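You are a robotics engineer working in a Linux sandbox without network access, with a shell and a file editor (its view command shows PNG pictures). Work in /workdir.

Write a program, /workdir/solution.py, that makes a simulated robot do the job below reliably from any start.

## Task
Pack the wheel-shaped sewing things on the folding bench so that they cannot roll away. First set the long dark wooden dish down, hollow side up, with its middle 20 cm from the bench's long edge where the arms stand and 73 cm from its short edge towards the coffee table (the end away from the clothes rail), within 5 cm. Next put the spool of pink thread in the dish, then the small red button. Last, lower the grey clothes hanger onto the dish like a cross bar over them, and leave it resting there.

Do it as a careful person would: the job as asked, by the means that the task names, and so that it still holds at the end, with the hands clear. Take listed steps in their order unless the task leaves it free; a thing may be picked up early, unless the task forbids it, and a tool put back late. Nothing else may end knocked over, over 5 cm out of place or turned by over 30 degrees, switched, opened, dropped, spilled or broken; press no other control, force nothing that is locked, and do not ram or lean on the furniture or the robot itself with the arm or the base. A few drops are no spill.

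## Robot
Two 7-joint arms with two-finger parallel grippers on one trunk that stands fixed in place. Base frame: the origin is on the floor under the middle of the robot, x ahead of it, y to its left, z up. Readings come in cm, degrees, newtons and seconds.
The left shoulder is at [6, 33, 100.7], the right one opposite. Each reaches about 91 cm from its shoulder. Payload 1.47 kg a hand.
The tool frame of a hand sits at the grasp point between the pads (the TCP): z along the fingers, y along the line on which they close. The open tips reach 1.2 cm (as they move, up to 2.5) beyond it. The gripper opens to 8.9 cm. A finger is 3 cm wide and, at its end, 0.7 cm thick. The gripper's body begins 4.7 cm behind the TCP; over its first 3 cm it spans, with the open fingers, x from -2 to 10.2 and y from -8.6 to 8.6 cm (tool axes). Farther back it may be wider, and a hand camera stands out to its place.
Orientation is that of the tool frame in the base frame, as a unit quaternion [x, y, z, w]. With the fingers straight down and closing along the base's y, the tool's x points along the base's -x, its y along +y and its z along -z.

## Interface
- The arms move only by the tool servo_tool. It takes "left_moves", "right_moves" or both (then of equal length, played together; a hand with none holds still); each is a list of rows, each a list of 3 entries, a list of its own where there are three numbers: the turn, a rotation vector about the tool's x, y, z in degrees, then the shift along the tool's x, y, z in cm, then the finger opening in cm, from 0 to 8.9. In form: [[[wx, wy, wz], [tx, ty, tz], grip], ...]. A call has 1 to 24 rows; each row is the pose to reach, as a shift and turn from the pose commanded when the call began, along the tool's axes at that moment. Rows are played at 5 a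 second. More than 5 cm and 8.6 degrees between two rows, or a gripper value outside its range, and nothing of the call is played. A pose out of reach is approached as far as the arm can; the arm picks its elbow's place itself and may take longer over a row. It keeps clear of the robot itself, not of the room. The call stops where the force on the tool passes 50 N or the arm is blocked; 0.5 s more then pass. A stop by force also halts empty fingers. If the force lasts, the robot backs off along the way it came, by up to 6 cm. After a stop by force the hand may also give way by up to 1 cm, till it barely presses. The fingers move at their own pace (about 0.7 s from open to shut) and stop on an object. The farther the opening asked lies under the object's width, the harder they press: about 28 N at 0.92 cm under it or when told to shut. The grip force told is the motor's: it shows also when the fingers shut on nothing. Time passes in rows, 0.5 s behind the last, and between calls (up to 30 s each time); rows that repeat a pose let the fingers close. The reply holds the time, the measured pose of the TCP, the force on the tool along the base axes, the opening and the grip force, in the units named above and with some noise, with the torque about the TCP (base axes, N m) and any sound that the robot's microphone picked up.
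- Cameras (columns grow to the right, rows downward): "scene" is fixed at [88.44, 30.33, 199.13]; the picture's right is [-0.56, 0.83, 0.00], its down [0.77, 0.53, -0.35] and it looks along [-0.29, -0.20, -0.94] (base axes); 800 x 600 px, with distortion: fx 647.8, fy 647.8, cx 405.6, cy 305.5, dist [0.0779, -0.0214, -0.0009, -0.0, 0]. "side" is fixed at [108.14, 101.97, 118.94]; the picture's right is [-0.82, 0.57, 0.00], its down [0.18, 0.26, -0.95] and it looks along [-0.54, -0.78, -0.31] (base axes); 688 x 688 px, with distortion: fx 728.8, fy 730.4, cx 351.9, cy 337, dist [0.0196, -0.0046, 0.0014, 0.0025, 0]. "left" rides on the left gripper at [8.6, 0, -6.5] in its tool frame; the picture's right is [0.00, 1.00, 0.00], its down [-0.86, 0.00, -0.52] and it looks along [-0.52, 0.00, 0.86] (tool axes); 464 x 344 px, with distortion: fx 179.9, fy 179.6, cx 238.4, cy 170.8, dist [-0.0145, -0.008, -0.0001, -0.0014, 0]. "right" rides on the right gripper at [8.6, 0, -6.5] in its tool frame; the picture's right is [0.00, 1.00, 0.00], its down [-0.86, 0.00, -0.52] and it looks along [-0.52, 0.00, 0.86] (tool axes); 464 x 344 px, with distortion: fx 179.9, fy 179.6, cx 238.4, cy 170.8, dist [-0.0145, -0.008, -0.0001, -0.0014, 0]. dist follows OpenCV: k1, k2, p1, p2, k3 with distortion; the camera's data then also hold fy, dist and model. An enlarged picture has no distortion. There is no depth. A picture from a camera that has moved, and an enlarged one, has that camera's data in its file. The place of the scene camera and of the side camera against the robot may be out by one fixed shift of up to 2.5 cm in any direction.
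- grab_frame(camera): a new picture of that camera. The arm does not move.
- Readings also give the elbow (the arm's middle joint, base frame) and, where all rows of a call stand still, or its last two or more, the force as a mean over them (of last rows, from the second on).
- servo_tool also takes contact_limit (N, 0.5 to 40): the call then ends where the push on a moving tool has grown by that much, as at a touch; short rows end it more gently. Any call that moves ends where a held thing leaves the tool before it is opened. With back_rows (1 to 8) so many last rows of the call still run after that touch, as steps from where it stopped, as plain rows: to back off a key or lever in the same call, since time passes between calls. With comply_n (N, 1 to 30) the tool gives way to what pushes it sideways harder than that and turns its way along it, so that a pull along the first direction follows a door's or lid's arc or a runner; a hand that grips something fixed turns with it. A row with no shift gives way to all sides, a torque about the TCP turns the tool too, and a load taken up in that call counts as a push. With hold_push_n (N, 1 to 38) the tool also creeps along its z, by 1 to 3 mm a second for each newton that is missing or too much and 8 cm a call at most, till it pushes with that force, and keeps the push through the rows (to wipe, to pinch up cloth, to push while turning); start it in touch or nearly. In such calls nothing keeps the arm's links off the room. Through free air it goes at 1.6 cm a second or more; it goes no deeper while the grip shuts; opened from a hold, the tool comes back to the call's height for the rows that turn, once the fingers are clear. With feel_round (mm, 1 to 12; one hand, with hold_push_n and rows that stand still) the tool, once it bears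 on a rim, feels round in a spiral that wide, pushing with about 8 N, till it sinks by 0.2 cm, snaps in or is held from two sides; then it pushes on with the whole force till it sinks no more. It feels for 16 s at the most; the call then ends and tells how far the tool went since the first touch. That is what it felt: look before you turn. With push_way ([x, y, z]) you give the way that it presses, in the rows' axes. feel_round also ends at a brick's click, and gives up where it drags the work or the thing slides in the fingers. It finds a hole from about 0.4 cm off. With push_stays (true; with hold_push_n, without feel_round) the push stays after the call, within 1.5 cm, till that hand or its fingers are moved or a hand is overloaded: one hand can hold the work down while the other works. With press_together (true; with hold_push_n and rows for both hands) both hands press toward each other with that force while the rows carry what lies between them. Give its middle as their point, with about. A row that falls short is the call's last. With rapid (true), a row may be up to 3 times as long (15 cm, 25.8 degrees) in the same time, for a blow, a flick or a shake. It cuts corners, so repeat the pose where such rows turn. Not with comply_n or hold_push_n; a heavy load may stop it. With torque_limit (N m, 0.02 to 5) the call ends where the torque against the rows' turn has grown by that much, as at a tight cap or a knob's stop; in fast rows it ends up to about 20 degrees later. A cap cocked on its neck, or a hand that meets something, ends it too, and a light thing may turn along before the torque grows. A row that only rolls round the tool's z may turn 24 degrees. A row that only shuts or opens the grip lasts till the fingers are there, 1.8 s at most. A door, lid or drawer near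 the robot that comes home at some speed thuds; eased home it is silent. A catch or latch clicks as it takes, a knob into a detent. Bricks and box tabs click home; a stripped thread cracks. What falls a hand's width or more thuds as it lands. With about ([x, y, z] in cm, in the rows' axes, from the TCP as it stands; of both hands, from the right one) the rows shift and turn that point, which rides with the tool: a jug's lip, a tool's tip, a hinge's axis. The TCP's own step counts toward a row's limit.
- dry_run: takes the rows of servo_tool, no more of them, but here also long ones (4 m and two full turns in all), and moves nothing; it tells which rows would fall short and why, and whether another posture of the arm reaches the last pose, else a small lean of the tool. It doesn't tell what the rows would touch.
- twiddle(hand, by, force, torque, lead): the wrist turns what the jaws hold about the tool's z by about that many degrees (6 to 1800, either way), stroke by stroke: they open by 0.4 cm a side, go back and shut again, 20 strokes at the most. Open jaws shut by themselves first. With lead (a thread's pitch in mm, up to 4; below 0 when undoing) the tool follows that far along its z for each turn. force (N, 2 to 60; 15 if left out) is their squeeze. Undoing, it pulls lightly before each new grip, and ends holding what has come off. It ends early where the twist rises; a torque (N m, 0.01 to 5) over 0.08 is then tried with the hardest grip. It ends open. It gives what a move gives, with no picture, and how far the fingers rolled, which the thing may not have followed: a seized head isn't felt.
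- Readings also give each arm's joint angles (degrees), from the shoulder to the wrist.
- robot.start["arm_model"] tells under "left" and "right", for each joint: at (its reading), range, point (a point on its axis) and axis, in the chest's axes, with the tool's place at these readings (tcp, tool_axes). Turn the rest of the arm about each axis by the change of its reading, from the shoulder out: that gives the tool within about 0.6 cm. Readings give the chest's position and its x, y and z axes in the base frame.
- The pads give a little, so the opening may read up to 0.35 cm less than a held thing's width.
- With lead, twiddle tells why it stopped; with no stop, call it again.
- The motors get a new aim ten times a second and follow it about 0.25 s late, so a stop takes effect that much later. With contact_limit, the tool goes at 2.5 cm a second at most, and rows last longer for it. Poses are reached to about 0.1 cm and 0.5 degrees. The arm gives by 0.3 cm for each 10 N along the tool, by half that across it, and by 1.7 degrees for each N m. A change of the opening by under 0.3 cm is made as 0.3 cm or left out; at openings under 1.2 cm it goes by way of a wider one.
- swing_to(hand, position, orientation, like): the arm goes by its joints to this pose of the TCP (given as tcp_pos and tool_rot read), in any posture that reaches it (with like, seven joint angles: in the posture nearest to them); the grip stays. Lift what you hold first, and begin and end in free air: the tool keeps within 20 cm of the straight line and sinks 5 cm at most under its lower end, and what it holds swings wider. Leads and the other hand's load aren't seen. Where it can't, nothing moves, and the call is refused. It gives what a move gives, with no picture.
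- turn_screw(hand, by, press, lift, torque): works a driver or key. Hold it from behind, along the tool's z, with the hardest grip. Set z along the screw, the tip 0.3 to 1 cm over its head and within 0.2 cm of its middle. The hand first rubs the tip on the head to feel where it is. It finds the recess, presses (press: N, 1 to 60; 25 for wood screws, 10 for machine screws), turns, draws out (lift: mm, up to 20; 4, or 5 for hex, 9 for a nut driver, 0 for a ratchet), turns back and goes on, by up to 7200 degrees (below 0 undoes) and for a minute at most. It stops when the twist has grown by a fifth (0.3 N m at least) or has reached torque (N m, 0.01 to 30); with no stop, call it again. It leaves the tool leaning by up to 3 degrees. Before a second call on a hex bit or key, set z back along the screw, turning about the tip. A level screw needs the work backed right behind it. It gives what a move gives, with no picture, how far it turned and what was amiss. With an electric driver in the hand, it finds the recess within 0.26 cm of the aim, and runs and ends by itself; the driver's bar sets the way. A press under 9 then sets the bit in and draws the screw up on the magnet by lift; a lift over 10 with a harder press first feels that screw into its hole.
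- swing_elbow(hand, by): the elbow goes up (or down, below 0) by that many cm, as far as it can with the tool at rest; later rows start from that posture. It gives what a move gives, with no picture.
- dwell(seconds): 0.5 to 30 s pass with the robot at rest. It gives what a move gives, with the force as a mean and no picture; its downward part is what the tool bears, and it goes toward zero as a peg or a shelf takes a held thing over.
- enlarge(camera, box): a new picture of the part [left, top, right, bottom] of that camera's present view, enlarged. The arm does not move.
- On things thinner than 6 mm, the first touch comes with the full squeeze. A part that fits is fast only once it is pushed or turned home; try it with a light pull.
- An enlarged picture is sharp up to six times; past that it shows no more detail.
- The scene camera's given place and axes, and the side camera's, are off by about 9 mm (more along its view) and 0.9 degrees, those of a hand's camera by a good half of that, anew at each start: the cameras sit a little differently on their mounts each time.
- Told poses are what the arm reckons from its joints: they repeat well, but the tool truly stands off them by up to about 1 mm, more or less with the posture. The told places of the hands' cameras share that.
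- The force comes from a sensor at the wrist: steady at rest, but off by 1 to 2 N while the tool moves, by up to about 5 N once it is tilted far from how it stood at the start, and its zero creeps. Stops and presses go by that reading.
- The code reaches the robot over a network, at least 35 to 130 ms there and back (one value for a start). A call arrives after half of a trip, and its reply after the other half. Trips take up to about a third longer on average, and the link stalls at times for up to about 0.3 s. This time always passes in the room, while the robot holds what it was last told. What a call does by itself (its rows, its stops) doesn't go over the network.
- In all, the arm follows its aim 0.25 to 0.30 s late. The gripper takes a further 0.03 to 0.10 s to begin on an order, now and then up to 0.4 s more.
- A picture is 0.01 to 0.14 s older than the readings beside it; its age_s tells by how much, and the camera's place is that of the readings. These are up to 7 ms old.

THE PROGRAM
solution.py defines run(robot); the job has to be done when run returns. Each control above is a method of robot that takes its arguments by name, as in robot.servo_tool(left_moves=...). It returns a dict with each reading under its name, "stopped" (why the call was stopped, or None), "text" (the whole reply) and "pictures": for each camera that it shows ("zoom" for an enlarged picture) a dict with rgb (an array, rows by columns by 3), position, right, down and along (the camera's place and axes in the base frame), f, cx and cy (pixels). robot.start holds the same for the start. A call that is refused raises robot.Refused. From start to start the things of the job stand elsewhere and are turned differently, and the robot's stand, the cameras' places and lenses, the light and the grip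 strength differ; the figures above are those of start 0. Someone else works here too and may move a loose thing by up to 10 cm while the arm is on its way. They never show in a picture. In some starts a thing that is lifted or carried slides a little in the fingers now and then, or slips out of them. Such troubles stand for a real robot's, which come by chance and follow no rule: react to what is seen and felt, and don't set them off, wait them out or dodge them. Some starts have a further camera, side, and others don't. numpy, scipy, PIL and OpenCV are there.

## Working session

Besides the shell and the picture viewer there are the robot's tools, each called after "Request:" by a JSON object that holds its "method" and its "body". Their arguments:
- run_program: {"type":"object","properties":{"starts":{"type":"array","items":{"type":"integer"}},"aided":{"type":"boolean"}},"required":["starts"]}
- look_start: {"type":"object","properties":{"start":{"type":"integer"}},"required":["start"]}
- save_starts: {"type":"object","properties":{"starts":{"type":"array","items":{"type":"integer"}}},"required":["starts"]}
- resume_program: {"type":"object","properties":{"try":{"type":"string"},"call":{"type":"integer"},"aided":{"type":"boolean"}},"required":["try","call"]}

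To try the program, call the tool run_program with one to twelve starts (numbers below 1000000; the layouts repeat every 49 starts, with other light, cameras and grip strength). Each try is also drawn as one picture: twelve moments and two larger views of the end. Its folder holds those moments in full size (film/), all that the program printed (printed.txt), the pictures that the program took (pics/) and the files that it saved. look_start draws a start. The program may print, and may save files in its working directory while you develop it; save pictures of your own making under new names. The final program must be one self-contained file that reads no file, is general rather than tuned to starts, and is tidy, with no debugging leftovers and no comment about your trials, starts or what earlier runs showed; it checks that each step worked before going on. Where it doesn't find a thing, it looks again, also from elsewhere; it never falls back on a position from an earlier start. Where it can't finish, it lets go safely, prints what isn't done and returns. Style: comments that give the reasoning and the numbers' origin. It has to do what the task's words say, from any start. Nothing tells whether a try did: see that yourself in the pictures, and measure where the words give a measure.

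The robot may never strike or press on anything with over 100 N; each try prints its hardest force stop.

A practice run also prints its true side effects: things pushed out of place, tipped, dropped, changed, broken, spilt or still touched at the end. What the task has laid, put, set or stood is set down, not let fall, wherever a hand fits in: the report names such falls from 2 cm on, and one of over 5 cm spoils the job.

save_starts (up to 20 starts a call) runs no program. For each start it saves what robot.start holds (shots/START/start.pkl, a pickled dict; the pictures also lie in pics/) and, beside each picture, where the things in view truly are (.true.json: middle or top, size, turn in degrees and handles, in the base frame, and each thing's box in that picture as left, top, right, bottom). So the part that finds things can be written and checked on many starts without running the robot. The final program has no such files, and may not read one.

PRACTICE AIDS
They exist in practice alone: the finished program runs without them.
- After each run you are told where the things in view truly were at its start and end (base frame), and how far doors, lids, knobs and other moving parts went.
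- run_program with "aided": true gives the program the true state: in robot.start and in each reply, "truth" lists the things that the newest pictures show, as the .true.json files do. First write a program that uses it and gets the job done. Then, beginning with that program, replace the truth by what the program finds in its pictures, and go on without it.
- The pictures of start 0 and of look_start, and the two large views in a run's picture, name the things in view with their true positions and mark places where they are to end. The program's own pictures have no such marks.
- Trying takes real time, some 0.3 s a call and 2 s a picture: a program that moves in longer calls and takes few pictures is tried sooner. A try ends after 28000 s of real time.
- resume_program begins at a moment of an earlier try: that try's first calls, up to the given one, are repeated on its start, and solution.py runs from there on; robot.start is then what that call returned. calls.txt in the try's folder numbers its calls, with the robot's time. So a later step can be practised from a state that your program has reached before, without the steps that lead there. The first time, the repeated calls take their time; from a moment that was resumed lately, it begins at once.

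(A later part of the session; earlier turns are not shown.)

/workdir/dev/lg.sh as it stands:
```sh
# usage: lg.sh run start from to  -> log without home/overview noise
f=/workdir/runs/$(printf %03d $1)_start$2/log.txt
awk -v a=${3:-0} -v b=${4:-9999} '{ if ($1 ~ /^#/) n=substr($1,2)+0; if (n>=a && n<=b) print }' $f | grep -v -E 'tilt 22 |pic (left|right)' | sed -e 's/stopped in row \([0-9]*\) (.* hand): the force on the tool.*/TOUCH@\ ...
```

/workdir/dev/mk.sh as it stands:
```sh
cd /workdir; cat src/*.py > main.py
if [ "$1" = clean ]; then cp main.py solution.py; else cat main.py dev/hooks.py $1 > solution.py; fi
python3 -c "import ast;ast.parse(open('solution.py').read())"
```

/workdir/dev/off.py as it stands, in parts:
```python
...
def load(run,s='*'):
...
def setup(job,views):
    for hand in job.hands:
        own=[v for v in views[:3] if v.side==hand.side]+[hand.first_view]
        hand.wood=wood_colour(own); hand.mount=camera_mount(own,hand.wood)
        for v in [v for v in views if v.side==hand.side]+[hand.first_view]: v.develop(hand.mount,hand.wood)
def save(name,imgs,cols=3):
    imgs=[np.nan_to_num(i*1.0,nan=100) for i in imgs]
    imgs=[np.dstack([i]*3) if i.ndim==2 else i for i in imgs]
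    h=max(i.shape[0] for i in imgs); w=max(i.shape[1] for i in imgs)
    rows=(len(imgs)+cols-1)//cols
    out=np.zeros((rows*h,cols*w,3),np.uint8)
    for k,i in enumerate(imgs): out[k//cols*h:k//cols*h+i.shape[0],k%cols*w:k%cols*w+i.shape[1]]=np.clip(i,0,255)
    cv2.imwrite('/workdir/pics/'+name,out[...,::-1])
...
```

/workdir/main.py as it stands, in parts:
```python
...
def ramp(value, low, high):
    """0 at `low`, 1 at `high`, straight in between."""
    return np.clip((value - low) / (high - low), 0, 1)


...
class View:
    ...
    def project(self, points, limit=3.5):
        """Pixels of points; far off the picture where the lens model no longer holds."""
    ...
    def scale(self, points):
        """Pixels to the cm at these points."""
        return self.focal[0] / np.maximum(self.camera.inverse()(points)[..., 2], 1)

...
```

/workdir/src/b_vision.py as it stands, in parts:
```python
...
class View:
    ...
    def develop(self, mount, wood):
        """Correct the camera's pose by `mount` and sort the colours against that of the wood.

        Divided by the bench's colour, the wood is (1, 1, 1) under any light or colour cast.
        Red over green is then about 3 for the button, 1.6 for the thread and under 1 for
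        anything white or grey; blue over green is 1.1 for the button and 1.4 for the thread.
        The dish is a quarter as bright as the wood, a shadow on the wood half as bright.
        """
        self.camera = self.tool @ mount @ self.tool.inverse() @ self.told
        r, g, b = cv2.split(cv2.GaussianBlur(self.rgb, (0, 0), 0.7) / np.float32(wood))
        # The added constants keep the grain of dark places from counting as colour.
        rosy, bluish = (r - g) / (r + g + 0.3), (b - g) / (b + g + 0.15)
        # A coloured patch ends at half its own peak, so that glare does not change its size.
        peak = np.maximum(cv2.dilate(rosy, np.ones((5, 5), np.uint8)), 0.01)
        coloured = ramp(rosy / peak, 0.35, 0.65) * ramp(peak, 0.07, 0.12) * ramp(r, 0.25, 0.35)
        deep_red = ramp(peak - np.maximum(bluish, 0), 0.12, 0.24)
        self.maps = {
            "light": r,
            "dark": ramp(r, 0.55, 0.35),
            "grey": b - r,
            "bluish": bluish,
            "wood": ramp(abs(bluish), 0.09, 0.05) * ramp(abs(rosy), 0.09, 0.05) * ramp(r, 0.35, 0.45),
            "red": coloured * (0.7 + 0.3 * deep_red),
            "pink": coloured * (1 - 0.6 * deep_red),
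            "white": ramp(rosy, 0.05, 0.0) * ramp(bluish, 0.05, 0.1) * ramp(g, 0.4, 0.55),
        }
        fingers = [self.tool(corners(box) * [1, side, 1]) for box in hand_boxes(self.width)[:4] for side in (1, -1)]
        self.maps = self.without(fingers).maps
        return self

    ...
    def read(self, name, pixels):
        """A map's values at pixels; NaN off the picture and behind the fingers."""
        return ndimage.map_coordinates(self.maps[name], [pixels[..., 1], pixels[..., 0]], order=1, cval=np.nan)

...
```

```bash
cd /workdir && sh dev/lg.sh 13 18 105 170 | grep -v snap | grep -v -E '^  (dish|hanger)'
```

```text
   #105 t200.3 servo left [55.96, 1.01, 78.54] yaw 0 tilt 0 F[0.8, -0.2, 2.0] w2.2 q[32, 36, 1, 98, -1, 46, 33] 
   #106 t202.1 servo left [56.01, 1.05, 79.51] yaw 0 tilt 0 F[0.4, 0.4, 0.0] w2.2 q[32, 35, 1, 97, -1, 47, 33] held [-0.12, -0.05, 2.41] tilt 0 
   #107 t203.8 servo left [57.91, 1.32, 83.9] yaw -16 tilt 0 F[0.5, 0.4, 0.1] w1.16 q[28, 34, 4, 92, -3, 54, 17] held [-1.45, -0.49, 7.69] tilt 0 stopped in row 6 (left hand): the held thing left the tool; the 
Looking again: the thing has left the fingers.
   #108 t206.0 servo left [57.93, 1.3, 88.9] yaw -16 tilt 0 F[0.3, 0.4, -0.1] w1.16 q[28, 30, 4, 88, -3, 61, 17] 
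   #109 t207.9 servo left [57.92, 1.37, 96.11] yaw -16 tilt 0 F[0.7, 0.4, -0.1] w1.16 q[28, 27, 4, 81, -2, 71, 17] 
   #110 t209.5 servo left [57.92, 1.38, 96.09] yaw -16 tilt 0 F[0.7, 0.4, 0.0] w8.88 q[28, 27, 4, 81, -2, 71, 17] 
FOUND (1.6s)
  spool [67.57, 7.98, 80.34] yaw 0.0 ON sc 2.22 | err [0.17, 0.28] z 80.3 yaw 110.0 tilt 4
  button [57.01, 2.54, 76.29] yaw 0.0 sc 0.86 | err [0.31, 0.34] z 76.2 yaw 71.0 tilt 0
PLAN (0.3s) button left cost 40 from [57.01, 2.54, 78.54] yaw 0 tilt 0 to [67.52, 2.78, 81.07] yaw -89 tilt 0 on True
   #117 t220.1 swing left [56.93, 2.44, 95.96] yaw 0 tilt 0 F[0.4, 0.2, -0.3] w8.88 q[30, 25, 1, 85, 0, 70, 31] 
   #118 t222.5 servo left [57.13, 2.61, 84.64] yaw 0 tilt 0 F[0.6, 0.5, 0.3] w3.64 q[30, 31, 1, 95, -1, 54, 31] 
Looking again: the button is no longer where it was.
   #120 t224.6 servo left [57.14, 2.59, 89.67] yaw 0 tilt 0 F[0.8, 0.0, -0.1] w3.64 q[30, 27, 1, 92, -1, 60, 31] 
   #121 t226.4 servo left [57.17, 2.6, 96.09] yaw 0 tilt 0 F[0.7, 0.2, -0.1] w3.64 q[30, 25, 1, 85, 0, 70, 31] 
   #122 t228.0 servo left [57.13, 2.62, 96.06] yaw 0 tilt 0 F[0.6, 0.4, -0.2] w8.88 q[30, 24, 1, 86, 0, 70, 31] 
FOUND (1.7s)
  spool [67.64, 7.92, 80.34] yaw 0.0 ON sc 2.26 | err [0.24, 0.22] z 80.3 yaw 110.0 tilt 4
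  button [57.04, 2.49, 76.29] yaw 0.0 sc 0.86 | err [0.34, 0.29] z 76.2 yaw 71.0 tilt 0
PLAN (0.4s) button right cost 45 from [57.07, 2.51, 78.66] yaw 30 tilt 5 to [67.53, 2.76, 81.2] yaw 76 tilt 5 on True
   #129 t239.8 swing right [57.05, 2.64, 96.07] yaw 30 tilt 5 F[-0.1, 0.1, 0.6] w8.84 q[35, 26, 1, 84, -1, 65, 6] 
   #130 t242.2 servo right [57.09, 2.42, 84.66] yaw 30 tilt 5 F[0.0, -0.2, 0.1] w3.64 q[34, 33, 1, 94, -1, 49, 6] 
Looking again: the button is no longer where it was.
   #132 t244.2 servo right [57.1, 2.47, 89.68] yaw 30 tilt 5 F[-0.3, 0.0, 0.1] w3.64 q[34, 29, 1, 91, -1, 55, 6] 
   #133 t246.0 servo right [57.15, 2.44, 96.1] yaw 30 tilt 5 F[0.2, -0.4, -0.1] w3.64 q[34, 26, 2, 84, -1, 64, 6] 
   #134 t247.4 servo right [57.15, 2.44, 96.11] yaw 30 tilt 5 F[0.2, -0.2, 0.0] w8.88 q[34, 26, 2, 84, -1, 64, 6] 
FOUND (1.6s)
  spool [67.59, 7.94, 80.34] yaw 0.0 ON sc 2.13 | err [0.19, 0.24] z 80.3 yaw 110.0 tilt 4
  button [57.06, 2.46, 76.29] yaw 0.0 sc 0.88 | err [0.36, 0.26] z 76.2 yaw 71.0 tilt 0
PLAN (0.5s) button left cost 51 from [57.06, 2.46, 78.54] yaw -150 tilt 0 to [67.52, 2.74, 81.08] yaw -89 tilt 0 on True
   #141 t260.5 swing left [57.03, 2.47, 96.1] yaw -150 tilt 0 F[0.5, 0.3, 0.0] w8.88 q[29, 25, 2, 85, -1, 70, -118] 
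   #142 t262.9 servo left [57.02, 2.41, 84.51] yaw -150 tilt 0 F[0.4, 0.5, 0.1] w3.68 q[29, 31, 3, 95, -2, 54, -118] 
  CHECK button [56.64, 2.24, 76.29] yaw 0.0 sc 0.59 | err [-0.06, 0.04] z 76.2 yaw 71.0 tilt 0
   #144 t264.4 servo left [56.68, 2.28, 84.53] yaw -150 tilt 0 F[0.5, 0.2, 0.0] w3.68 q[28, 31, 3, 96, -2, 54, -118] 
   #145 t269.6 servo left [56.7, 2.2, 78.44] yaw -150 tilt 0 F[0.4, 0.5, 0.4] w3.68 q[29, 36, 3, 97, -3, 46, -117] TOUCH@23
   #146 t271.1 servo left [56.7, 2.2, 78.44] yaw -150 tilt 0 F[0.4, 0.4, 0.2] w3.68 q[29, 36, 3, 97, -3, 46, -117] 
   #147 t272.5 servo left [56.68, 2.3, 78.55] yaw -150 tilt 0 F[0.7, 0.1, 0.2] w2.2 q[29, 36, 3, 97, -3, 46, -117] 
   #148 t274.8 servo left [56.65, 2.3, 83.07] yaw -150 tilt 0 F[0.5, 0.3, -0.1] w2.2 q[28, 32, 4, 96, -3, 52, -117] held [-0.04, -0.02, 2.37] tilt 0 
   #149 t279.4 servo left [67.5, 2.8, 83.5] yaw -89 tilt 0 F[0.8, 0.4, 0.2] w2.2 q[30, 52, -6, 61, 6, 67, -66] held [-0.0, -0.01, 2.4] tilt 0 
  AIM shift [-0.09, -0.09, 0.0] grip change [0.0, 0.0]
   #152 t280.9 servo left [67.37, 2.71, 83.55] yaw -89 tilt 0 F[0.8, 0.0, 0.0] w2.2 q[30, 52, -7, 61, 5, 67, -65] held [-0.08, 0.07, 2.35] tilt 0 
   #153 t283.9 servo left [67.43, 2.71, 81.61] yaw -89 tilt 0 F[0.2, 0.4, 0.8] w2.2 q[30, 54, -6, 62, 5, 65, -65] held [-0.08, 0.03, 2.41] tilt 0 TOUCH@12
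      ~~ button [67.4, 2.8, 79.2] yaw 132.0 tilt 0 -> [67.4, 5.2, 78.5] yaw 117.0 tilt 6
   #154 t285.1 servo left [67.46, 2.7, 81.72] yaw -89 tilt 0 F[0.9, 0.3, 2.8] w3.16 q[30, 54, -6, 62, 5, 65, -65] 
   #155 t287.2 servo left [67.39, 2.75, 87.64] yaw -89 tilt 0 F[0.6, 0.4, 0.2] w3.16 q[30, 50, -6, 57, 5, 72, -64] 
   #156 t289.1 servo left [65.65, 3.64, 96.09] yaw -89 tilt 0 F[0.6, 0.4, 0.0] w3.16 q[29, 43, -6, 56, 4, 81, -64] 
   #157 t290.4 servo left [65.65, 3.64, 96.08] yaw -89 tilt 0 F[0.3, 0.4, 0.0] w8.88 q[29, 43, -6, 56, 4, 81, -64] 
FOUND (2.0s)
  spool [67.67, 8.12, 80.35] yaw 0.0 ON sc 2.04 | err [0.27, 0.42] z 80.3 yaw 110.0 tilt 4
  button [67.46, 5.13, 78.49] yaw 0.0 ON sc 1.64 | err [0.06, -0.07] z 78.5 yaw 117.0 tilt 6
PLAN (0.2s) hanger right cost 14 from [65.28, -42.01, 78.51] yaw 90 tilt 0 to [65.67, -0.42, 83.34] yaw 1 tilt 0 on True
   #164 t303.4 swing right [65.3, -41.95, 96.06] yaw 90 tilt 0 F[0.0, -0.2, 0.0] w8.88 q[-9, 26, 1, 84, 0, 71, -99] 
   #165 t305.8 servo right [65.31, -42.01, 84.57] yaw 90 tilt 0 F[0.5, -0.4, 0.1] w2.56 q[-9, 32, 1, 93, -1, 55, -98] 
  CHECK hanger [54.18, -40.01, 76.44] yaw 89.9 tilt 0.0 raised False | err [-0.02, -0.01] z 76.4 yaw -90.0 tilt 90
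   #167 t307.3 servo right [64.93, -42.04, 84.52] yaw 90 tilt 0 F[0.2, -0.4, 0.3] w2.56 q[-9, 31, 1, 95, -1, 54, -98] 
   #168 t312.5 servo right [64.88, -41.98, 78.48] yaw 90 tilt 0 F[0.3, -0.2, 0.5] w2.6 q[-10, 37, 1, 97, -1, 47, -98] TOUCH@23
   #169 t313.9 servo right [64.88, -41.99, 78.49] yaw 90 tilt 0 F[0.3, -0.3, 0.3] w2.6 q[-10, 37, 1, 97, -1, 47, -98] 
   #170 t315.3 servo right [64.88, -41.98, 78.5] yaw 90 tilt 0 F[-0.1, -0.6, 0.6] w0.72 q[-10, 37, 1, 97, -1, 47, -98] 
```

```bash
cd /workdir && cat > dev/v2.py <<'E'
# usage: v2.py run start name n1 n2 ... : crops round a thing with colour maps
import sys; sys.path.insert(0,'/workdir/dev')
from off import *
job,views=load(sys.argv[1],sys.argv[2]); setup(job,views); ns=list(map(int,sys.argv[4:]))
a=[];b=[]
for v in views:
    if v.n not in ns: continue
    T=[t for t in v.truth if sys.argv[3] in t['name']]
    if not T: print(v.n,'no truth'); T=last
    last=T; t=T[0]; print(v.n,t)
    c=v.project(np.array(t['centre'])); s=v.scale(np.array(t['centre'])); k=40/s
    M=np.array([[k,0,160-k*c[0]],[0,k,160-k*c[1]]],float)
    a.append(cv2.warpAffine(v.rgb,M,(320,320),flags=cv2.INTER_CUBIC))
    b.append(cv2.warpAffine(np.nan_to_num(np.dstack([v.maps['red'],v.maps['white'],v.maps['pink']])*255,nan=100),M,(320,320)))
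save('o.png',a+b,len(a))
E
python3 dev/v2.py 13 18 button 112 113 115 119 131 143
```

```text
112 {'name': 'button', 'centre': [56.7, 2.2, 76.2], 'size': [2.2, 2.1, 0.4], 'yaw': 71.0, 'tilt': 0, 'foot_top_z': [76.0, 76.4]}
113 {'name': 'button', 'centre': [56.7, 2.2, 76.2], 'size': [2.2, 2.1, 0.4], 'yaw': 71.0, 'tilt': 0, 'foot_top_z': [76.0, 76.4]}
115 {'name': 'button', 'centre': [56.7, 2.2, 76.2], 'size': [2.2, 2.1, 0.4], 'yaw': 71.0, 'tilt': 0, 'foot_top_z': [76.0, 76.4]}
119 {'name': 'button', 'centre': [56.7, 2.2, 76.2], 'size': [2.2, 2.1, 0.4], 'yaw': 71.0, 'tilt': 0, 'foot_top_z': [76.0, 76.4]}
131 {'name': 'button', 'centre': [56.7, 2.2, 76.2], 'size': [2.2, 2.1, 0.4], 'yaw': 71.0, 'tilt': 0, 'foot_top_z': [76.0, 76.4]}
143 {'name': 'button', 'centre': [56.7, 2.2, 76.2], 'size': [2.2, 2.1, 0.4], 'yaw': 71.0, 'tilt': 0, 'foot_top_z': [76.0, 76.4]}
```

View /workdir/pics/o.png

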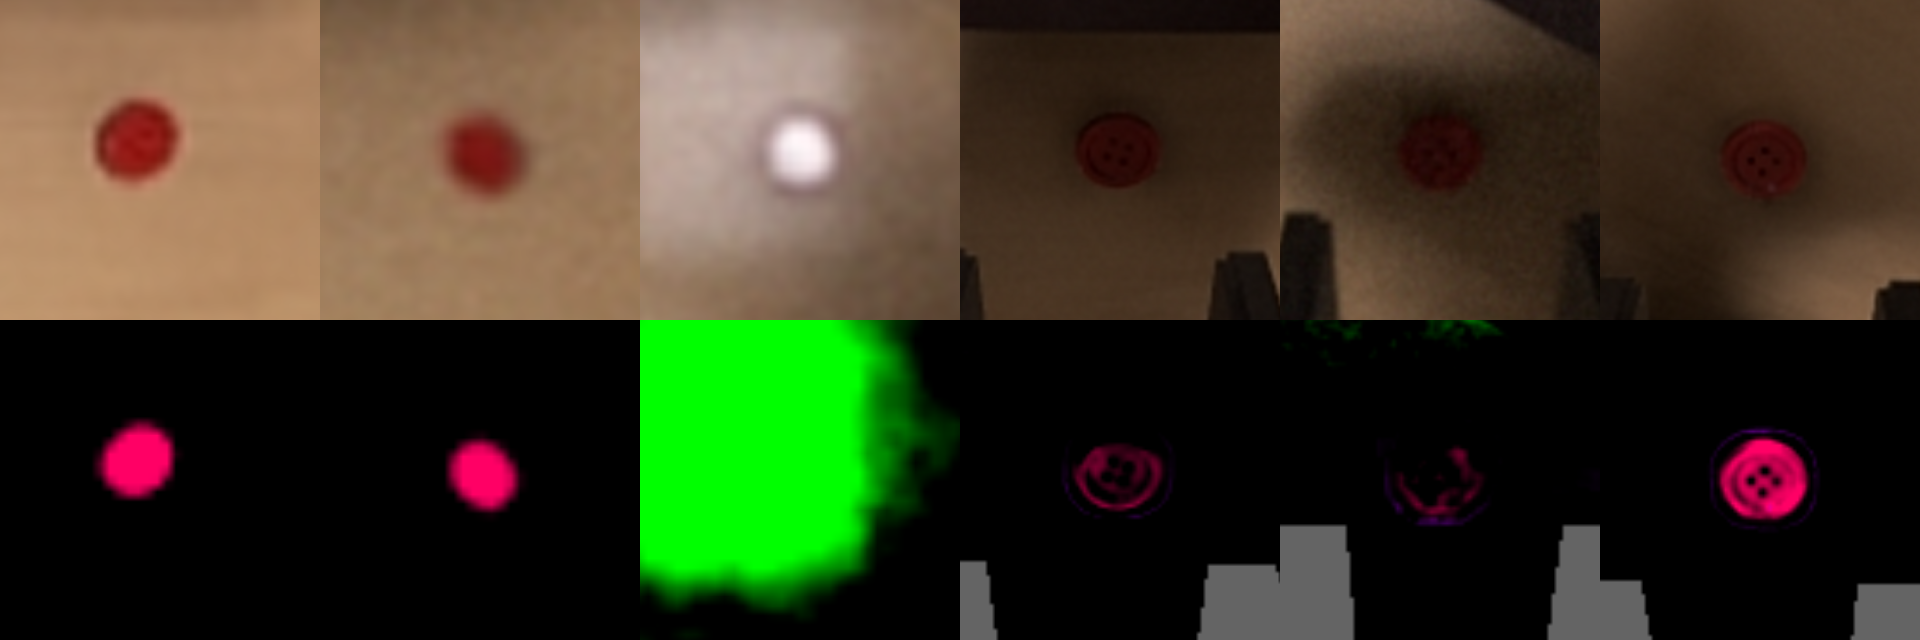

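```bash
cd /workdir && cat > dev/g1.py <<'E'
import sys; sys.path.insert(0,'/workdir/dev')
from off import *
import re
res=[]; crops=[]
for d in sorted(sum([glob.glob(f'/workdir/runs/{int(r):03d}_*') for r in sys.argv[1:]],[])):
    run,s=re.search(r'(\d+)_start(\d+)',d).groups()
    job,views=load(run,s); setup(job,views)
    out=np.zeros((3,2)); lo={'button':(9,9),'thread spool':(9,9)}
    for v in views:
        wood=(job.left if v.side=='left' else job.right).wood
        r,g,b=cv2.split(cv2.GaussianBlur(v.rgb,(0,0),0.7)/np.float32(wood))
        rosy=(r-g)/(r+g+.3); peak=np.maximum(cv2.dilate(rosy,np.ones((5,5),np.uint8)),.01)
        m=np.isfinite(v.maps['light']).astype(np.uint8)
        for t in v.truth:
            if t['name'] in lo:
                c=np.array(t['centre']); px=v.project(c); rad=v.scale(c)
                k=np.zeros_like(m); cv2.circle(k,tuple(np.int32(px)),int(rad*(1 if t['name']=='button' else 2.4)),1,-1); k=(k>0)&(m>0)&(rosy>0.6*rosy[k>0].max(initial=0))
                if k.sum()>30 and np.median(rosy[k])>0.06: lo[t['name']]=tuple(np.minimum(lo[t['name']],(np.median(r[k]),np.median(rosy[k]))).round(2))
                cv2.circle(m,tuple(np.int32(px)),int(rad*4)+3,0,-1)
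        base=ramp(rosy/peak,.35,.65)*ramp(peak,.07,.12)
        for i,gate in enumerate((ramp(r,.25,.35),ramp(r,.15,.22),np.ones_like(r))):
            n,_,st,ce=cv2.connectedComponentsWithStats(np.uint8(base*gate*m>.5)); a=st[1:,4]
            out[i]+=[(a>=4).sum(),a[a>=4].sum()]
            if i==1 and len(a) and a.max()>15 and len(crops)<60 and v.n%3==0:
                c=ce[1+a.argmax()]; crops.append(cv2.getRectSubPix(v.rgb,(100,100),tuple(map(float,c)))*1.5)
    print(run,s,len(views),out.astype(int).tolist(),{k:tuple(map(float,x)) for k,x in lo.items()})
save('o.png',crops,12)
E
python3 dev/g1.py 10 11 13
```

```text
010 0 64 [[32, 9676], [234, 15197], [578, 68382]] {'button': (0.37, 0.12), 'thread spool': (0.52, 0.11)}
010 3 43 [[57, 3434], [97, 9482], [160, 27675]] {'button': (0.31, 0.19), 'thread spool': (0.34, 0.1)}
010 5 38 [[7, 1224], [349, 12140], [513, 104177]] {'button': (0.4, 0.33), 'thread spool': (0.24, 0.1)}
010 6 54 [[12, 952], [703, 19423], [836, 94521]] {'button': (0.39, 0.25), 'thread spool': (0.25, 0.08)}
011 1 9 [[9, 269], [144, 7013], [94, 20825]] {'button': (0.79, 0.36), 'thread spool': (0.59, 0.14)}
011 11 29 [[3, 14], [291, 5652], [329, 47705]] {'button': (0.2, 0.26), 'thread spool': (0.15, 0.06)}
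011 18 39 [[7, 37], [336, 8199], [429, 56838]] {'button': (0.36, 0.06), 'thread spool': (0.33, 0.12)}
011 2 59 [[2, 44], [352, 4839], [592, 93299]] {'button': (0.43, 0.14), 'thread spool': (0.16, 0.14)}
011 21 37 [[0, 0], [131, 1649], [203, 22502]] {'button': (0.34, 0.28), 'thread spool': (0.27, 0.07)}
011 24 104 [[11, 71], [478, 16214], [473, 64444]] {'button': (0.32, 0.3), 'thread spool': (0.22, 0.08)}
011 33 104 [[2, 10], [662, 20892], [821, 74329]] {'button': (0.29, 0.09), 'thread spool': (0.15, 0.08)}
011 7 42 [[30, 397], [661, 29437], [631, 90252]] {'button': (0.45, 0.09), 'thread spool': (0.16, 0.06)}
013 1 31 [[36, 754], [839, 35114], [466, 122043]] {'button': (0.43, 0.13), 'thread spool': (0.38, 0.1)}
013 11 37 [[3, 13], [326, 7992], [400, 56647]] {'button': (0.17, 0.12), 'thread spool': (0.35, 0.13)}
013 18 49 [[5, 21], [393, 12094], [567, 81710]] {'button': (0.25, 0.29), 'thread spool': (0.18, 0.09)}
013 2 33 [[4, 21], [260, 4421], [380, 40213]] {'button': (0.14, 0.09), 'thread spool': (0.13, 0.08)}
013 24 37 [[0, 0], [215, 7691], [254, 40053]] {'button': (0.33, 0.19), 'thread spool': (0.17, 0.09)}
013 26 41 [[36, 753], [178, 6696], [472, 37294]] {'button': (0.5, 0.15), 'thread spool': (0.22, 0.11)}
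013 33 41 [[3, 13], [308, 9647], [427, 42743]] {'button': (0.28, 0.1), 'thread spool': (0.39, 0.12)}
013 8 33 [[9, 87], [412, 14692], [505, 68241]] {'button': (0.61, 0.18), 'thread spool': (0.17, 0.06)}
```

View /workdir/pics/o.png

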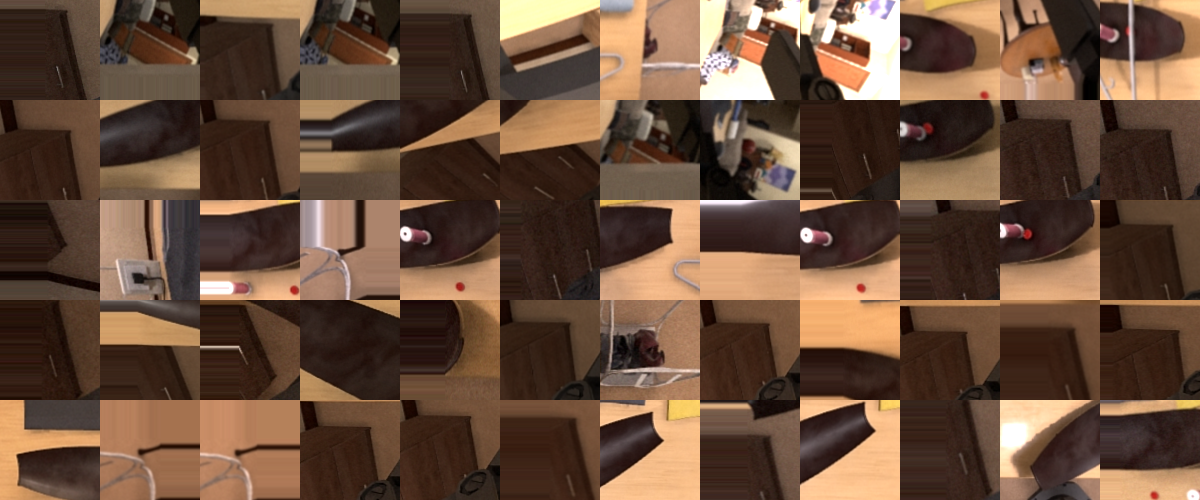

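```bash
cd /workdir && grep -h 'CHECK spool' runs/01[013]*/log.txt | sed -e 's/.*yaw \(.*\) sc/\1 sc/' | sort -k3 | cut -c1-60 | tr '\n' ';'; echo; grep -h 'CHECK button' runs/01[013]*/log.txt | sed -e 's/.* sc/sc/' | sort | cut -c1-30| tr '\n' ';'; echo;  sh dev/lg.sh 13 26 0 40 | grep -v snap | grep -A6 PLAN; sh dev/lg.sh 13 26 0 400 | grep '~~' | head
```

```text
0.0 sc 0.61 | err [-0.01, 0.01] z 78.1 yaw 91.0 tilt 0;0.0 sc 0.63 | err [0.18, -0.22] z 78.1 yaw -157.0 tilt 0 mov;0.0 sc 0.65 | err [-0.05, -0.02] z 78.1 yaw 26.0 tilt 0 move;0.0 sc 0.67 | err [0.06, -0.23] z 78.1 yaw -129.0 tilt 0 mov;0.0 sc 0.68 | err [-0.19, -0.36] z 78.1 yaw -25.0 tilt 0;0.0 sc 0.68 | err [0.02, 0.01] z 78.1 yaw -44.0 tilt 0;0.0 sc 0.68 | err [0.06, -0.22] z 78.1 yaw -157.0 tilt 0 mov;0.0 sc 0.69 | err [-0.05, -0.0] z 78.1 yaw 26.0 tilt 0 moved;0.0 sc 0.70 | err [0.31, -0.03] z 78.1 yaw -175.0 tilt 0 mov;0.0 sc 0.71 | err [0.07, 0.03] z 78.1 yaw 45.0 tilt 0;0.0 sc 0.71 | err [0.25, -0.04] z 78.1 yaw -160.0 tilt 0 mov;0.0 sc 0.72 | err [0.15, 0.0] z 78.1 yaw -175.0 tilt 0 moved;0.0 sc 0.72 | err [0.16, -0.02] z 78.1 yaw 121.0 tilt 0 move;0.0 sc 0.72 | err [0.16, 0.04] z 78.1 yaw 29.0 tilt 0;0.0 sc 0.73 | err [-0.06, 0.05] z 78.1 yaw 26.0 tilt 0 moved;0.0 sc 0.73 | err [0.11, 0.03] z 78.1 yaw 139.0 tilt 0;0.0 sc 0.73 | err [0.11, 0.05] z 78.1 yaw 29.0 tilt 0;0.0 sc 0.74 | err [-0.03, -0.22] z 78.1 yaw -129.0 tilt 0 mo;0.0 sc 0.74 | err [-0.07, -0.04] z 78.1 yaw -92.0 tilt 0;0.0 sc 0.74 | err [0.14, 0.01] z 78.1 yaw 75.0 tilt 0;0.0 sc 0.74 | err [0.17, -0.2] z 78.1 yaw 174.0 tilt 0;0.0 sc 0.75 | err [0.1, -0.03] z 78.1 yaw 121.0 tilt 0 moved;0.0 sc 0.76 | err [-0.05, -0.02] z 78.1 yaw -44.0 tilt 0;0.0 sc 0.76 | err [0.09, -0.02] z 78.1 yaw -160.0 tilt 0 mov;0.0 sc 0.78 | err [-0.02, -0.01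] z 78.1 yaw -92.0 tilt 0;0.0 sc 0.78 | err [0.04, 0.04] z 78.1 yaw 94.0 tilt 0;0.0 sc 0.79 | err [0.05, -0.02] z 78.1 yaw 44.0 tilt 0;0.0 sc 0.81 | err [0.12, 0.1] z 78.1 yaw -102.0 tilt 0;0.0 sc 0.83 | err [0.22, -0.27] z 78.1 yaw 174.0 tilt 0;0.0 sc 0.84 | err [-0.02, 0.1] z 78.1 yaw 138.0 tilt 0;0.0 sc 0.84 | err [0.02, 0.03] z 78.1 yaw -68.0 tilt 0;0.0 sc 0.85 | err [0.24, 0.02] z 78.1 yaw 14.0 tilt 0;0.0 sc 0.86 | err [0.28, 0.02] z 78.1 yaw 14.0 tilt 0;0.0 sc 0.89 | err [0.16, -0.04] z 78.1 yaw -11.0 tilt 0;0.0 sc 0.95 | err [0.03, 0.07] z 78.1 yaw -54.0 tilt 0;82.3 LYING sc 0.77 | err [0.18, -0.12] z 77.4 yaw -12.0 tilt;
sc 0.41 | err [0.12, -0.04] z ;sc 0.43 | err [-0.02, -0.11] z;sc 0.52 | err [0.13, 0.04] z 7;sc 0.59 | err [-0.06, 0.04] z ;sc 0.62 | err [0.08, -0.04] z ;sc 0.63 | err [0.17, 0.02] z 7;sc 0.65 | err [-0.03, -0.07] z;sc 0.65 | err [0.2, 0.06] z 76;sc 0.67 | err [0.03, 0.05] z 7;sc 0.67 | err [0.03, 0.07] z 7;sc 0.67 | err [0.26, 0.15] z 7;sc 0.67 | err [0.32, -0.06] z ;sc 0.68 | err [0.17, 0.13] z 7;sc 0.69 | err [0.25, 0.07] z 7;sc 0.70 | err [-0.07, -0.08] z;sc 0.70 | err [-0.13, 0.07] z ;sc 0.70 | err [0.04, -0.02] z ;sc 0.70 | err [0.05, 0.1] z 76;sc 0.70 | err [0.15, -0.07] z ;sc 0.71 | err [-0.05, 0.0] z 7;sc 0.71 | err [-0.14, 0.08] z ;sc 0.71 | err [0.02, -0.0] z 7;sc 0.71 | err [0.03, -0.11] z ;sc 0.71 | err [0.06, 0.09] z 7;sc 0.71 | err [0.07, -0.06] z ;sc 0.72 | err [-0.09, -0.02] z;sc 0.72 | err [-0.09, -0.09] z;sc 0.72 | err [0.03, -0.04] z ;sc 0.72 | err [0.07, -0.01] z ;sc 0.73 | err [0.15, 0.04] z 7;sc 0.73 | err [0.17, 0.07] z 7;sc 0.73 | err [0.19, 0.04] z 7;sc 0.73 | err [0.27, 0.05] z 7;sc 0.73 | err [0.28, 0.08] z 7;sc 0.74 | err [0.16, 0.02] z 7;sc 0.75 | err [-0.01, -0.02] z;sc 0.75 | err [0.03, -0.17] z ;sc 0.75 | err [0.28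, 0.09] z 7;
PLAN (0.4s) spool right cost 1 from [66.55, -5.64, 79.34] yaw 30 tilt 0 to [62.0, -5.0, 79.34] yaw 30 tilt 0 on False
   #20 t43.8 swing right [66.57, -5.69, 96.19] yaw 30 tilt 0 F[0.1, -0.1, 0.2] w8.88 q[24, 43, 1, 56, -1, 81, -5] 
      ~~ thread spool [66.5, -5.5, 78.1] yaw -31.0 tilt 0 -> [72.4, -0.8, 78.1] yaw -25.0 tilt 0
   #21 t46.2 servo right [66.48, -5.61, 85.3] yaw 30 tilt 0 F[-0.1, -0.1, 0.1] w4.6 q[24, 46, 1, 70, 0, 65, -6] 
Looking again: the spool is no longer where it was.
   #23 t49.2 servo right [66.52, -5.62, 90.26] yaw 30 tilt 0 F[0.0, -0.2, 0.1] w4.6 q[24, 43, 1, 65, -1, 72, -5] 
   #24 t50.9 servo right [66.5, -5.57, 96.04] yaw 30 tilt 0 F[-0.1, -0.1, -0.2] w4.6 q[24, 43, 1, 56, -1, 81, -5] 
--
PLAN (0.6s) spool left cost 11 from [72.09, -0.37, 79.64] yaw -60 tilt 15 to [63.56, -6.56, 79.64] yaw -45 tilt 15 on False
   #32 t65.2 swing left [70.32, 0.39, 96.06] yaw -60 tilt 15 F[-0.2, 0.6, -0.5] w8.83 q[23, 45, 2, 57, 8, 66, -38] 
   #33 t68.5 servo left [72.08, -0.23, 85.68] yaw -60 tilt 15 F[-0.3, 0.4, 0.1] w4.6 q[23, 54, 3, 59, 8, 56, -40] 
  CHECK spool [72.21, -1.16, 78.26] yaw 0.0 sc 0.68 | err [-0.19, -0.36] z 78.1 yaw -25.0 tilt 0
   #35 t70.3 servo left [71.94, -0.59, 85.67] yaw -60 tilt 15 F[0.1, 0.8, 0.1] w4.6 q[23, 54, 3, 59, 8, 56, -39] 
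   #36 t75.1 servo left [71.91, -0.62, 79.67] yaw -60 tilt 15 F[-0.2, 0.4, -0.3] w4.6 q[23, 58, 3, 62, 8, 49, -40] 
   #37 t76.3 servo left [71.91, -0.61, 79.68] yaw -60 tilt 15 F[-0.3, 0.3, -0.1] w2.71 q[23, 58, 3, 62, 8, 49, -40] 
      ~~ thread spool [66.5, -5.5, 78.1] yaw -31.0 tilt 0 -> [72.4, -0.8, 78.1] yaw -25.0 tilt 0
      ~~ wooden dish [60.3, 29.5, 80.6] yaw -92.0 tilt 0 -> [60.7, 29.5, 80.9] yaw -93.0 tilt 4
      ~~ wooden dish [72.7, 12.8, 80.9] yaw -92.0 tilt 5 -> [72.3, 12.8, 80.6] yaw -92.0 tilt 0
      ~~ button [72.2, 7.9, 79.5] yaw -121.0 tilt 20 -> [72.7, 10.2, 78.5] yaw -88.0 tilt 9
```

```bash
cd /workdir && python3 - <<'E'
p='src/b_vision.py'; s=open(p).read()
s=s.replace('''        coloured = ramp(rosy / peak, 0.35, 0.65) * ramp(peak, 0.07, 0.12) * ramp(r, 0.25, 0.35)
''','''        coloured = ramp(rosy / peak, 0.35, 0.65) * ramp(peak, 0.07, 0.12)
        # The dish is faintly red, so in the dark only the button's strong red counts.
        coloured *= np.maximum(ramp(r, 0.25, 0.35), ramp(peak, 0.16, 0.22))
''')
open(p,'w').write(s)
E
sh dev/mk.sh; sed -i 's/ramp(r,.15,.22),np.ones_like(r)/np.maximum(ramp(r,.25,.35),ramp(peak,.16,.22)),np.ones_like(r)/' dev/g1.py; python3 dev/g1.py 13 | cut -c1-60; cp pics/o.png pics/o2.png; python3 dev/v2.py 13 18 button 119 131 143 >/dev/null
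```

```text
013 1 31 [[36, 754], [63, 1547], [466, 122043]] {'button': (
013 11 37 [[3, 13], [11, 184], [400, 56647]] {'button': (0.1
013 18 49 [[5, 21], [6, 33], [567, 81710]] {'button': (0.25,
013 2 33 [[4, 21], [4, 21], [380, 40213]] {'button': (0.14, 
013 24 37 [[0, 0], [0, 0], [254, 40053]] {'button': (0.33, 0
013 26 41 [[36, 753], [45, 1069], [472, 37294]] {'button': (
013 33 41 [[3, 13], [7, 181], [427, 42743]] {'button': (0.28
013 8 33 [[9, 87], [27, 991], [505, 68241]] {'button': (0.61
```

View /workdir/pics/o.png

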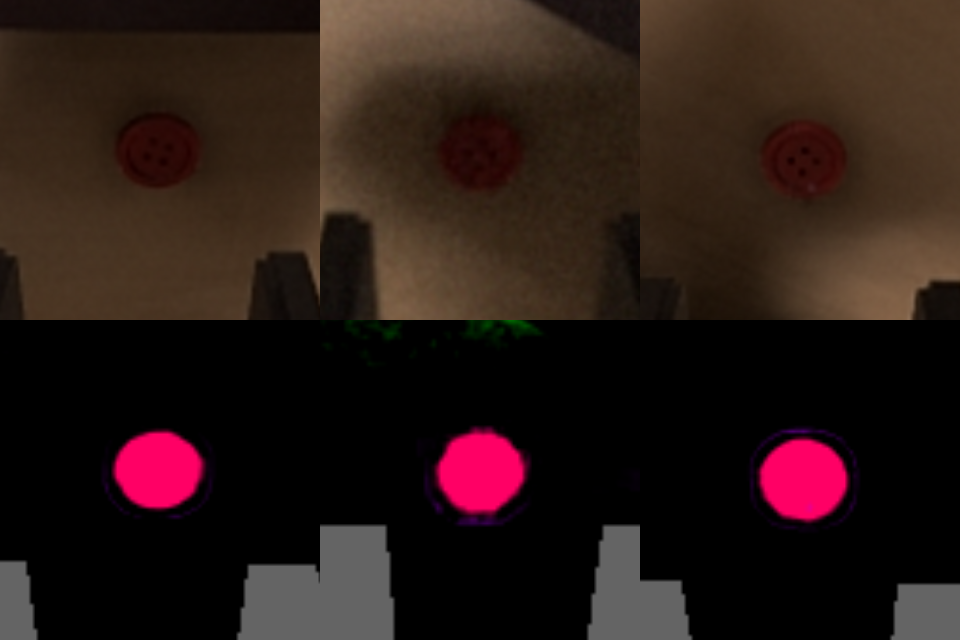

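Request:
{"method": "run_program", "body": {"starts": [4,9,10,12,13,14,15,16,17,19,20,22], "aided": true}}

```text
start 4: the program ran to its end; ended at 306 s after 156 calls; force stops 0; side effects: none; picture: runs/014_start4/film.png
truly, at the start (base frame, cm): wooden dish middle [62.3, 22.8, 80.6], turned 95.0 degrees; front of the bench top [65.0, 0.0, 76.0], turned -90.0 degrees; thread spool middle [69.8, -2.8, 78.1], turned 62.0 degrees; button middle [64.7, -5.1, 76.2], turned -167.0 degrees; clothes hanger middle [59.2, -40.0, 76.4], turned -90.0 degrees
truly, at the end (base frame, cm): wooden dish middle [72.3, 7.5, 80.6], turned 88.0 degrees; front of the bench top [65.0, 0.0, 76.0], turned -90.0 degrees; thread spool middle [72.3, 7.7, 80.3], turned 59.0 degrees; button middle [72.2, 5.3, 78.5], turned -92.0 degrees; clothes hanger middle [72.4, 10.6, 81.2], turned 178.0 degrees
s b D S B H => Done

start 9: the program ran to its end; ended at 254 s after 133 calls; force stops 0; side effects: none; picture: runs/014_start9/film.png
truly, at the start (base frame, cm): wooden dish middle [66.7, 30.1, 80.6], turned -99.0 degrees; front of the bench top [60.0, -5.0, 76.0], turned -90.0 degrees; thread spool middle [59.8, -8.4, 78.1], turned 137.0 degrees; button middle [53.0, 19.9, 76.2], turned -90.0 degrees; clothes hanger middle [54.2, -45.0, 76.4], turned -90.0 degrees
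truly, at the end (base frame, cm): wooden dish middle [67.3, 2.6, 80.6], turned -90.0 degrees; front of the bench top [60.0, -5.0, 76.0], turned -90.0 degrees; thread spool middle [67.7, 2.5, 80.2], turned 127.0 degrees; button middle [68.3, 0.0, 78.5], turned -36.0 degrees; clothes hanger middle [67.4, 5.6, 81.2], turned 179.0 degrees
s D S B H => Done

start 10: the program ran to its end; ended at 297 s after 152 calls; force stops 0; side effects: none; picture: runs/014_start10/film.png
truly, at the start (base frame, cm): wooden dish middle [69.9, 45.3, 80.6], turned 85.0 degrees; front of the bench top [65.0, -5.0, 76.0], turned -90.0 degrees; thread spool middle [64.6, 5.3, 78.1], turned -139.0 degrees; button middle [58.0, 22.1, 76.2], turned -90.0 degrees; clothes hanger middle [59.2, -45.0, 76.4], turned -90.0 degrees
truly, at the end (base frame, cm): wooden dish middle [72.7, 2.4, 80.6], turned 92.0 degrees; front of the bench top [65.0, -5.0, 76.0], turned -90.0 degrees; thread spool middle [73.0, 2.4, 80.2], turned -150.0 degrees; button middle [73.8, -1.9, 78.6], turned -37.0 degrees; clothes hanger middle [72.6, 5.3, 81.2], turned -177.0 degrees
s D S B [the fingers did not close on the button] B H => Done

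start 12: the program ran to its end; ended at 339 s after 172 calls; force stops 0; side effects: none; picture: runs/014_start12/film.png
truly, at the start (base frame, cm): wooden dish middle [61.3, 44.7, 80.6], turned -94.0 degrees; front of the bench top [65.0, 0.0, 76.0], turned -90.0 degrees; thread spool middle [70.4, -2.9, 78.1], turned -90.0 degrees; button middle [72.4, 6.9, 76.2], turned -84.0 degrees; clothes hanger middle [59.2, -40.0, 76.4], turned -90.0 degrees
truly, at the end (base frame, cm): wooden dish middle [72.3, 7.3, 80.6], turned -89.0 degrees; front of the bench top [65.0, 0.0, 76.0], turned -90.0 degrees; thread spool middle [72.3, 7.2, 80.3], turned -103.0 degrees; button middle [72.7, 2.8, 78.7], turned -139.0 degrees; clothes hanger middle [72.3, 10.2, 81.2], turned -179.0 degrees
s b [the fingers did not close on the button] b D S B H => Done

start 13: the program ran to its end; ended at 466 s after 238 calls; force stops 0; side effects: none; picture: runs/014_start13/film.png
truly, at the start (base frame, cm): wooden dish middle [75.0, 37.8, 80.6], turned -90.0 degrees; front of the bench top [70.0, 0.0, 76.0], turned -90.0 degrees; thread spool middle [60.8, -3.6, 78.1], turned 145.0 degrees; button middle [74.3, 0.1, 76.2], turned 66.0 degrees; clothes hanger middle [64.2, -40.0, 76.4], turned -90.0 degrees
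truly, at the end (base frame, cm): wooden dish middle [77.3, 7.7, 80.6], turned -90.0 degrees; front of the bench top [70.0, 0.0, 76.0], turned -90.0 degrees; thread spool middle [77.4, 7.7, 80.3], turned 161.0 degrees; button middle [77.7, 5.2, 78.5], turned 168.0 degrees; clothes hanger middle [77.2, 10.8, 81.2], turned -180.0 degrees
b [the fingers did not close on the button] b [the thing has left the fingers] b D [the thing has left the fingers] b D [the right hand did not get there (fell short)] D S B H => Done

start 14: the program ran to its end; ended at 360 s after 194 calls; force stops 0; side effects: none; picture: runs/014_start14/film.png
truly, at the start (base frame, cm): wooden dish middle [70.2, 28.8, 80.6], turned -81.0 degrees; front of the bench top [65.0, 0.0, 76.0], turned -90.0 degrees; thread spool middle [66.4, -5.5, 78.1], turned -40.0 degrees; button middle [57.4, 4.6, 76.2], turned -97.0 degrees; clothes hanger middle [59.2, -40.0, 76.4], turned -90.0 degrees
truly, at the end (base frame, cm): wooden dish middle [71.7, 7.9, 80.6], turned -92.0 degrees; front of the bench top [65.0, 0.0, 76.0], turned -90.0 degrees; thread spool middle [59.9, 8.6, 78.1], turned -48.0 degrees; button middle [62.8, 3.0, 76.2], turned 36.0 degrees; clothes hanger middle [59.2, -40.0, 76.4], turned -90.0 degrees
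s b [the thing has left the fingers] b D S B [the thing has left the fingers] s d => Stopped, for there is no way to move the dish. Not in place

start 15: the program ran to its end; ended at 401 s after 224 calls; force stops 0; side effects: none; picture: runs/014_start15/film.png
truly, at the start (base frame, cm): wooden dish middle [61.6, 37.8, 80.6], turned -80.0 degrees; front of the bench top [60.0, 0.0, 76.0], turned -90.0 degrees; thread spool middle [61.4, -9.4, 78.1], turned 76.0 degrees; button middle [51.6, -5.1, 76.2], turned 12.0 degrees; clothes hanger middle [54.2, -40.0, 76.4], turned -90.0 degrees
truly, at the end (base frame, cm): wooden dish middle [67.9, 6.8, 80.6], turned -88.0 degrees; front of the bench top [60.0, 0.0, 76.0], turned -90.0 degrees; thread spool middle [67.2, -4.3, 77.4], turned 31.0 degrees; button middle [51.6, -5.1, 76.2], turned 12.0 degrees; clothes hanger middle [54.2, -40.0, 76.4], turned -90.0 degrees
s D S [the spool has been moved] S [the thing has left the fingers] S [the spool has been moved] S [the spool has been moved] S [the spool has been moved] S [the spool is no longer where it was] S [the spool is no longer where it was] S [the spool is no longer where it was] S [the spool has been moved] S [the spool has been moved] => Stopped, for the button is nowhere to be seen. Not in place

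start 16: the program ran to its end; ended at 284 s after 150 calls; force stops 0; side effects: none; picture: runs/014_start16/film.png
truly, at the start (base frame, cm): wooden dish middle [69.1, 37.0, 80.6], turned -89.0 degrees; front of the bench top [60.0, 0.0, 76.0], turned -90.0 degrees; thread spool middle [62.6, 10.7, 78.1], turned -140.0 degrees; button middle [53.0, 26.3, 76.2], turned -90.0 degrees; clothes hanger middle [54.2, -40.0, 76.4], turned -90.0 degrees
truly, at the end (base frame, cm): wooden dish middle [67.5, 7.4, 80.6], turned -87.0 degrees; front of the bench top [60.0, 0.0, 76.0], turned -90.0 degrees; thread spool middle [67.8, 7.4, 80.2], turned -89.0 degrees; button middle [68.4, 2.5, 78.7], turned -132.0 degrees; clothes hanger middle [67.4, 10.1, 81.2], turned -177.0 degrees
s D S B [the fingers did not close on the button] B H => Done

start 17: the program ran to its end; ended at 288 s after 152 calls; force stops 0; side effects: none; picture: runs/014_start17/film.png
truly, at the start (base frame, cm): wooden dish middle [63.8, 50.4, 80.6], turned -78.0 degrees; front of the bench top [65.0, -5.0, 76.0], turned -90.0 degrees; thread spool middle [63.5, 5.3, 78.1], turned -43.0 degrees; button middle [58.0, 20.2, 76.2], turned -90.0 degrees; clothes hanger middle [59.2, -45.0, 76.4], turned -90.0 degrees
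truly, at the end (base frame, cm): wooden dish middle [72.3, 2.1, 80.6], turned -87.0 degrees; front of the bench top [65.0, -5.0, 76.0], turned -90.0 degrees; thread spool middle [72.5, 2.0, 80.3], turned -51.0 degrees; button middle [73.3, -0.5, 78.5], turned 173.0 degrees; clothes hanger middle [72.5, 5.2, 81.3], turned -176.0 degrees
s D S B [the fingers did not close on the button] B H => Done

start 19: the program ran to its end; ended at 288 s after 146 calls; force stops 0; side effects: none; picture: runs/014_start19/film.png
truly, at the start (base frame, cm): wooden dish middle [67.5, 40.3, 80.6], turned -94.0 degrees; front of the bench top [65.0, 5.0, 76.0], turned -90.0 degrees; thread spool middle [57.4, 2.6, 78.1], turned -118.0 degrees; button middle [74.7, 9.3, 76.2], turned -6.0 degrees; clothes hanger middle [59.2, -35.0, 76.4], turned -90.0 degrees
truly, at the end (base frame, cm): wooden dish middle [72.4, 11.8, 80.6], turned -89.0 degrees; front of the bench top [65.0, 5.0, 76.0], turned -90.0 degrees; thread spool middle [72.4, 11.7, 80.3], turned -102.0 degrees; button middle [72.4, 6.6, 78.8], turned -37.0 degrees; clothes hanger middle [72.4, 14.8, 81.2], turned -179.0 degrees
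b D S [the spool has been moved] S B H => Done

start 20: the program ran to its end; ended at 355 s after 193 calls; force stops 0; side effects: none; picture: runs/014_start20/film.png
truly, at the start (base frame, cm): wooden dish middle [69.4, 25.7, 80.6], turned -86.0 degrees; front of the bench top [65.0, 0.0, 76.0], turned -90.0 degrees; thread spool middle [74.4, -10.3, 78.1], turned 137.0 degrees; button middle [60.9, -1.8, 76.2], turned 115.0 degrees; clothes hanger middle [59.2, -40.0, 76.4], turned -90.0 degrees
truly, at the end (base frame, cm): wooden dish middle [72.0, 7.5, 80.6], turned -90.0 degrees; front of the bench top [65.0, 0.0, 76.0], turned -90.0 degrees; thread spool middle [72.0, 7.6, 80.3], turned 117.0 degrees; button middle [72.3, 5.1, 78.5], turned 167.0 degrees; clothes hanger middle [72.2, 10.4, 81.2], turned 180.0 degrees
s [the spool has been moved] s D S B H => Done

start 22: the program ran to its end; ended at 301 s after 154 calls; force stops 0; side effects: none; picture: runs/014_start22/film.png
truly, at the start (base frame, cm): wooden dish middle [62.9, 29.4, 80.6], turned -86.0 degrees; front of the bench top [65.0, 0.0, 76.0], turned -90.0 degrees; thread spool middle [67.9, -2.0, 78.1], turned -85.0 degrees; button middle [57.7, 3.9, 76.2], turned 73.0 degrees; clothes hanger middle [59.2, -40.0, 76.4], turned -90.0 degrees
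truly, at the end (base frame, cm): wooden dish middle [72.2, 7.8, 80.6], turned -91.0 degrees; front of the bench top [65.0, 0.0, 76.0], turned -90.0 degrees; thread spool middle [72.2, 7.8, 80.3], turned -88.0 degrees; button middle [71.7, 5.1, 78.5], turned 140.0 degrees; clothes hanger middle [72.3, 10.8, 81.2], turned 179.0 degrees
s b D S B H => Done
```

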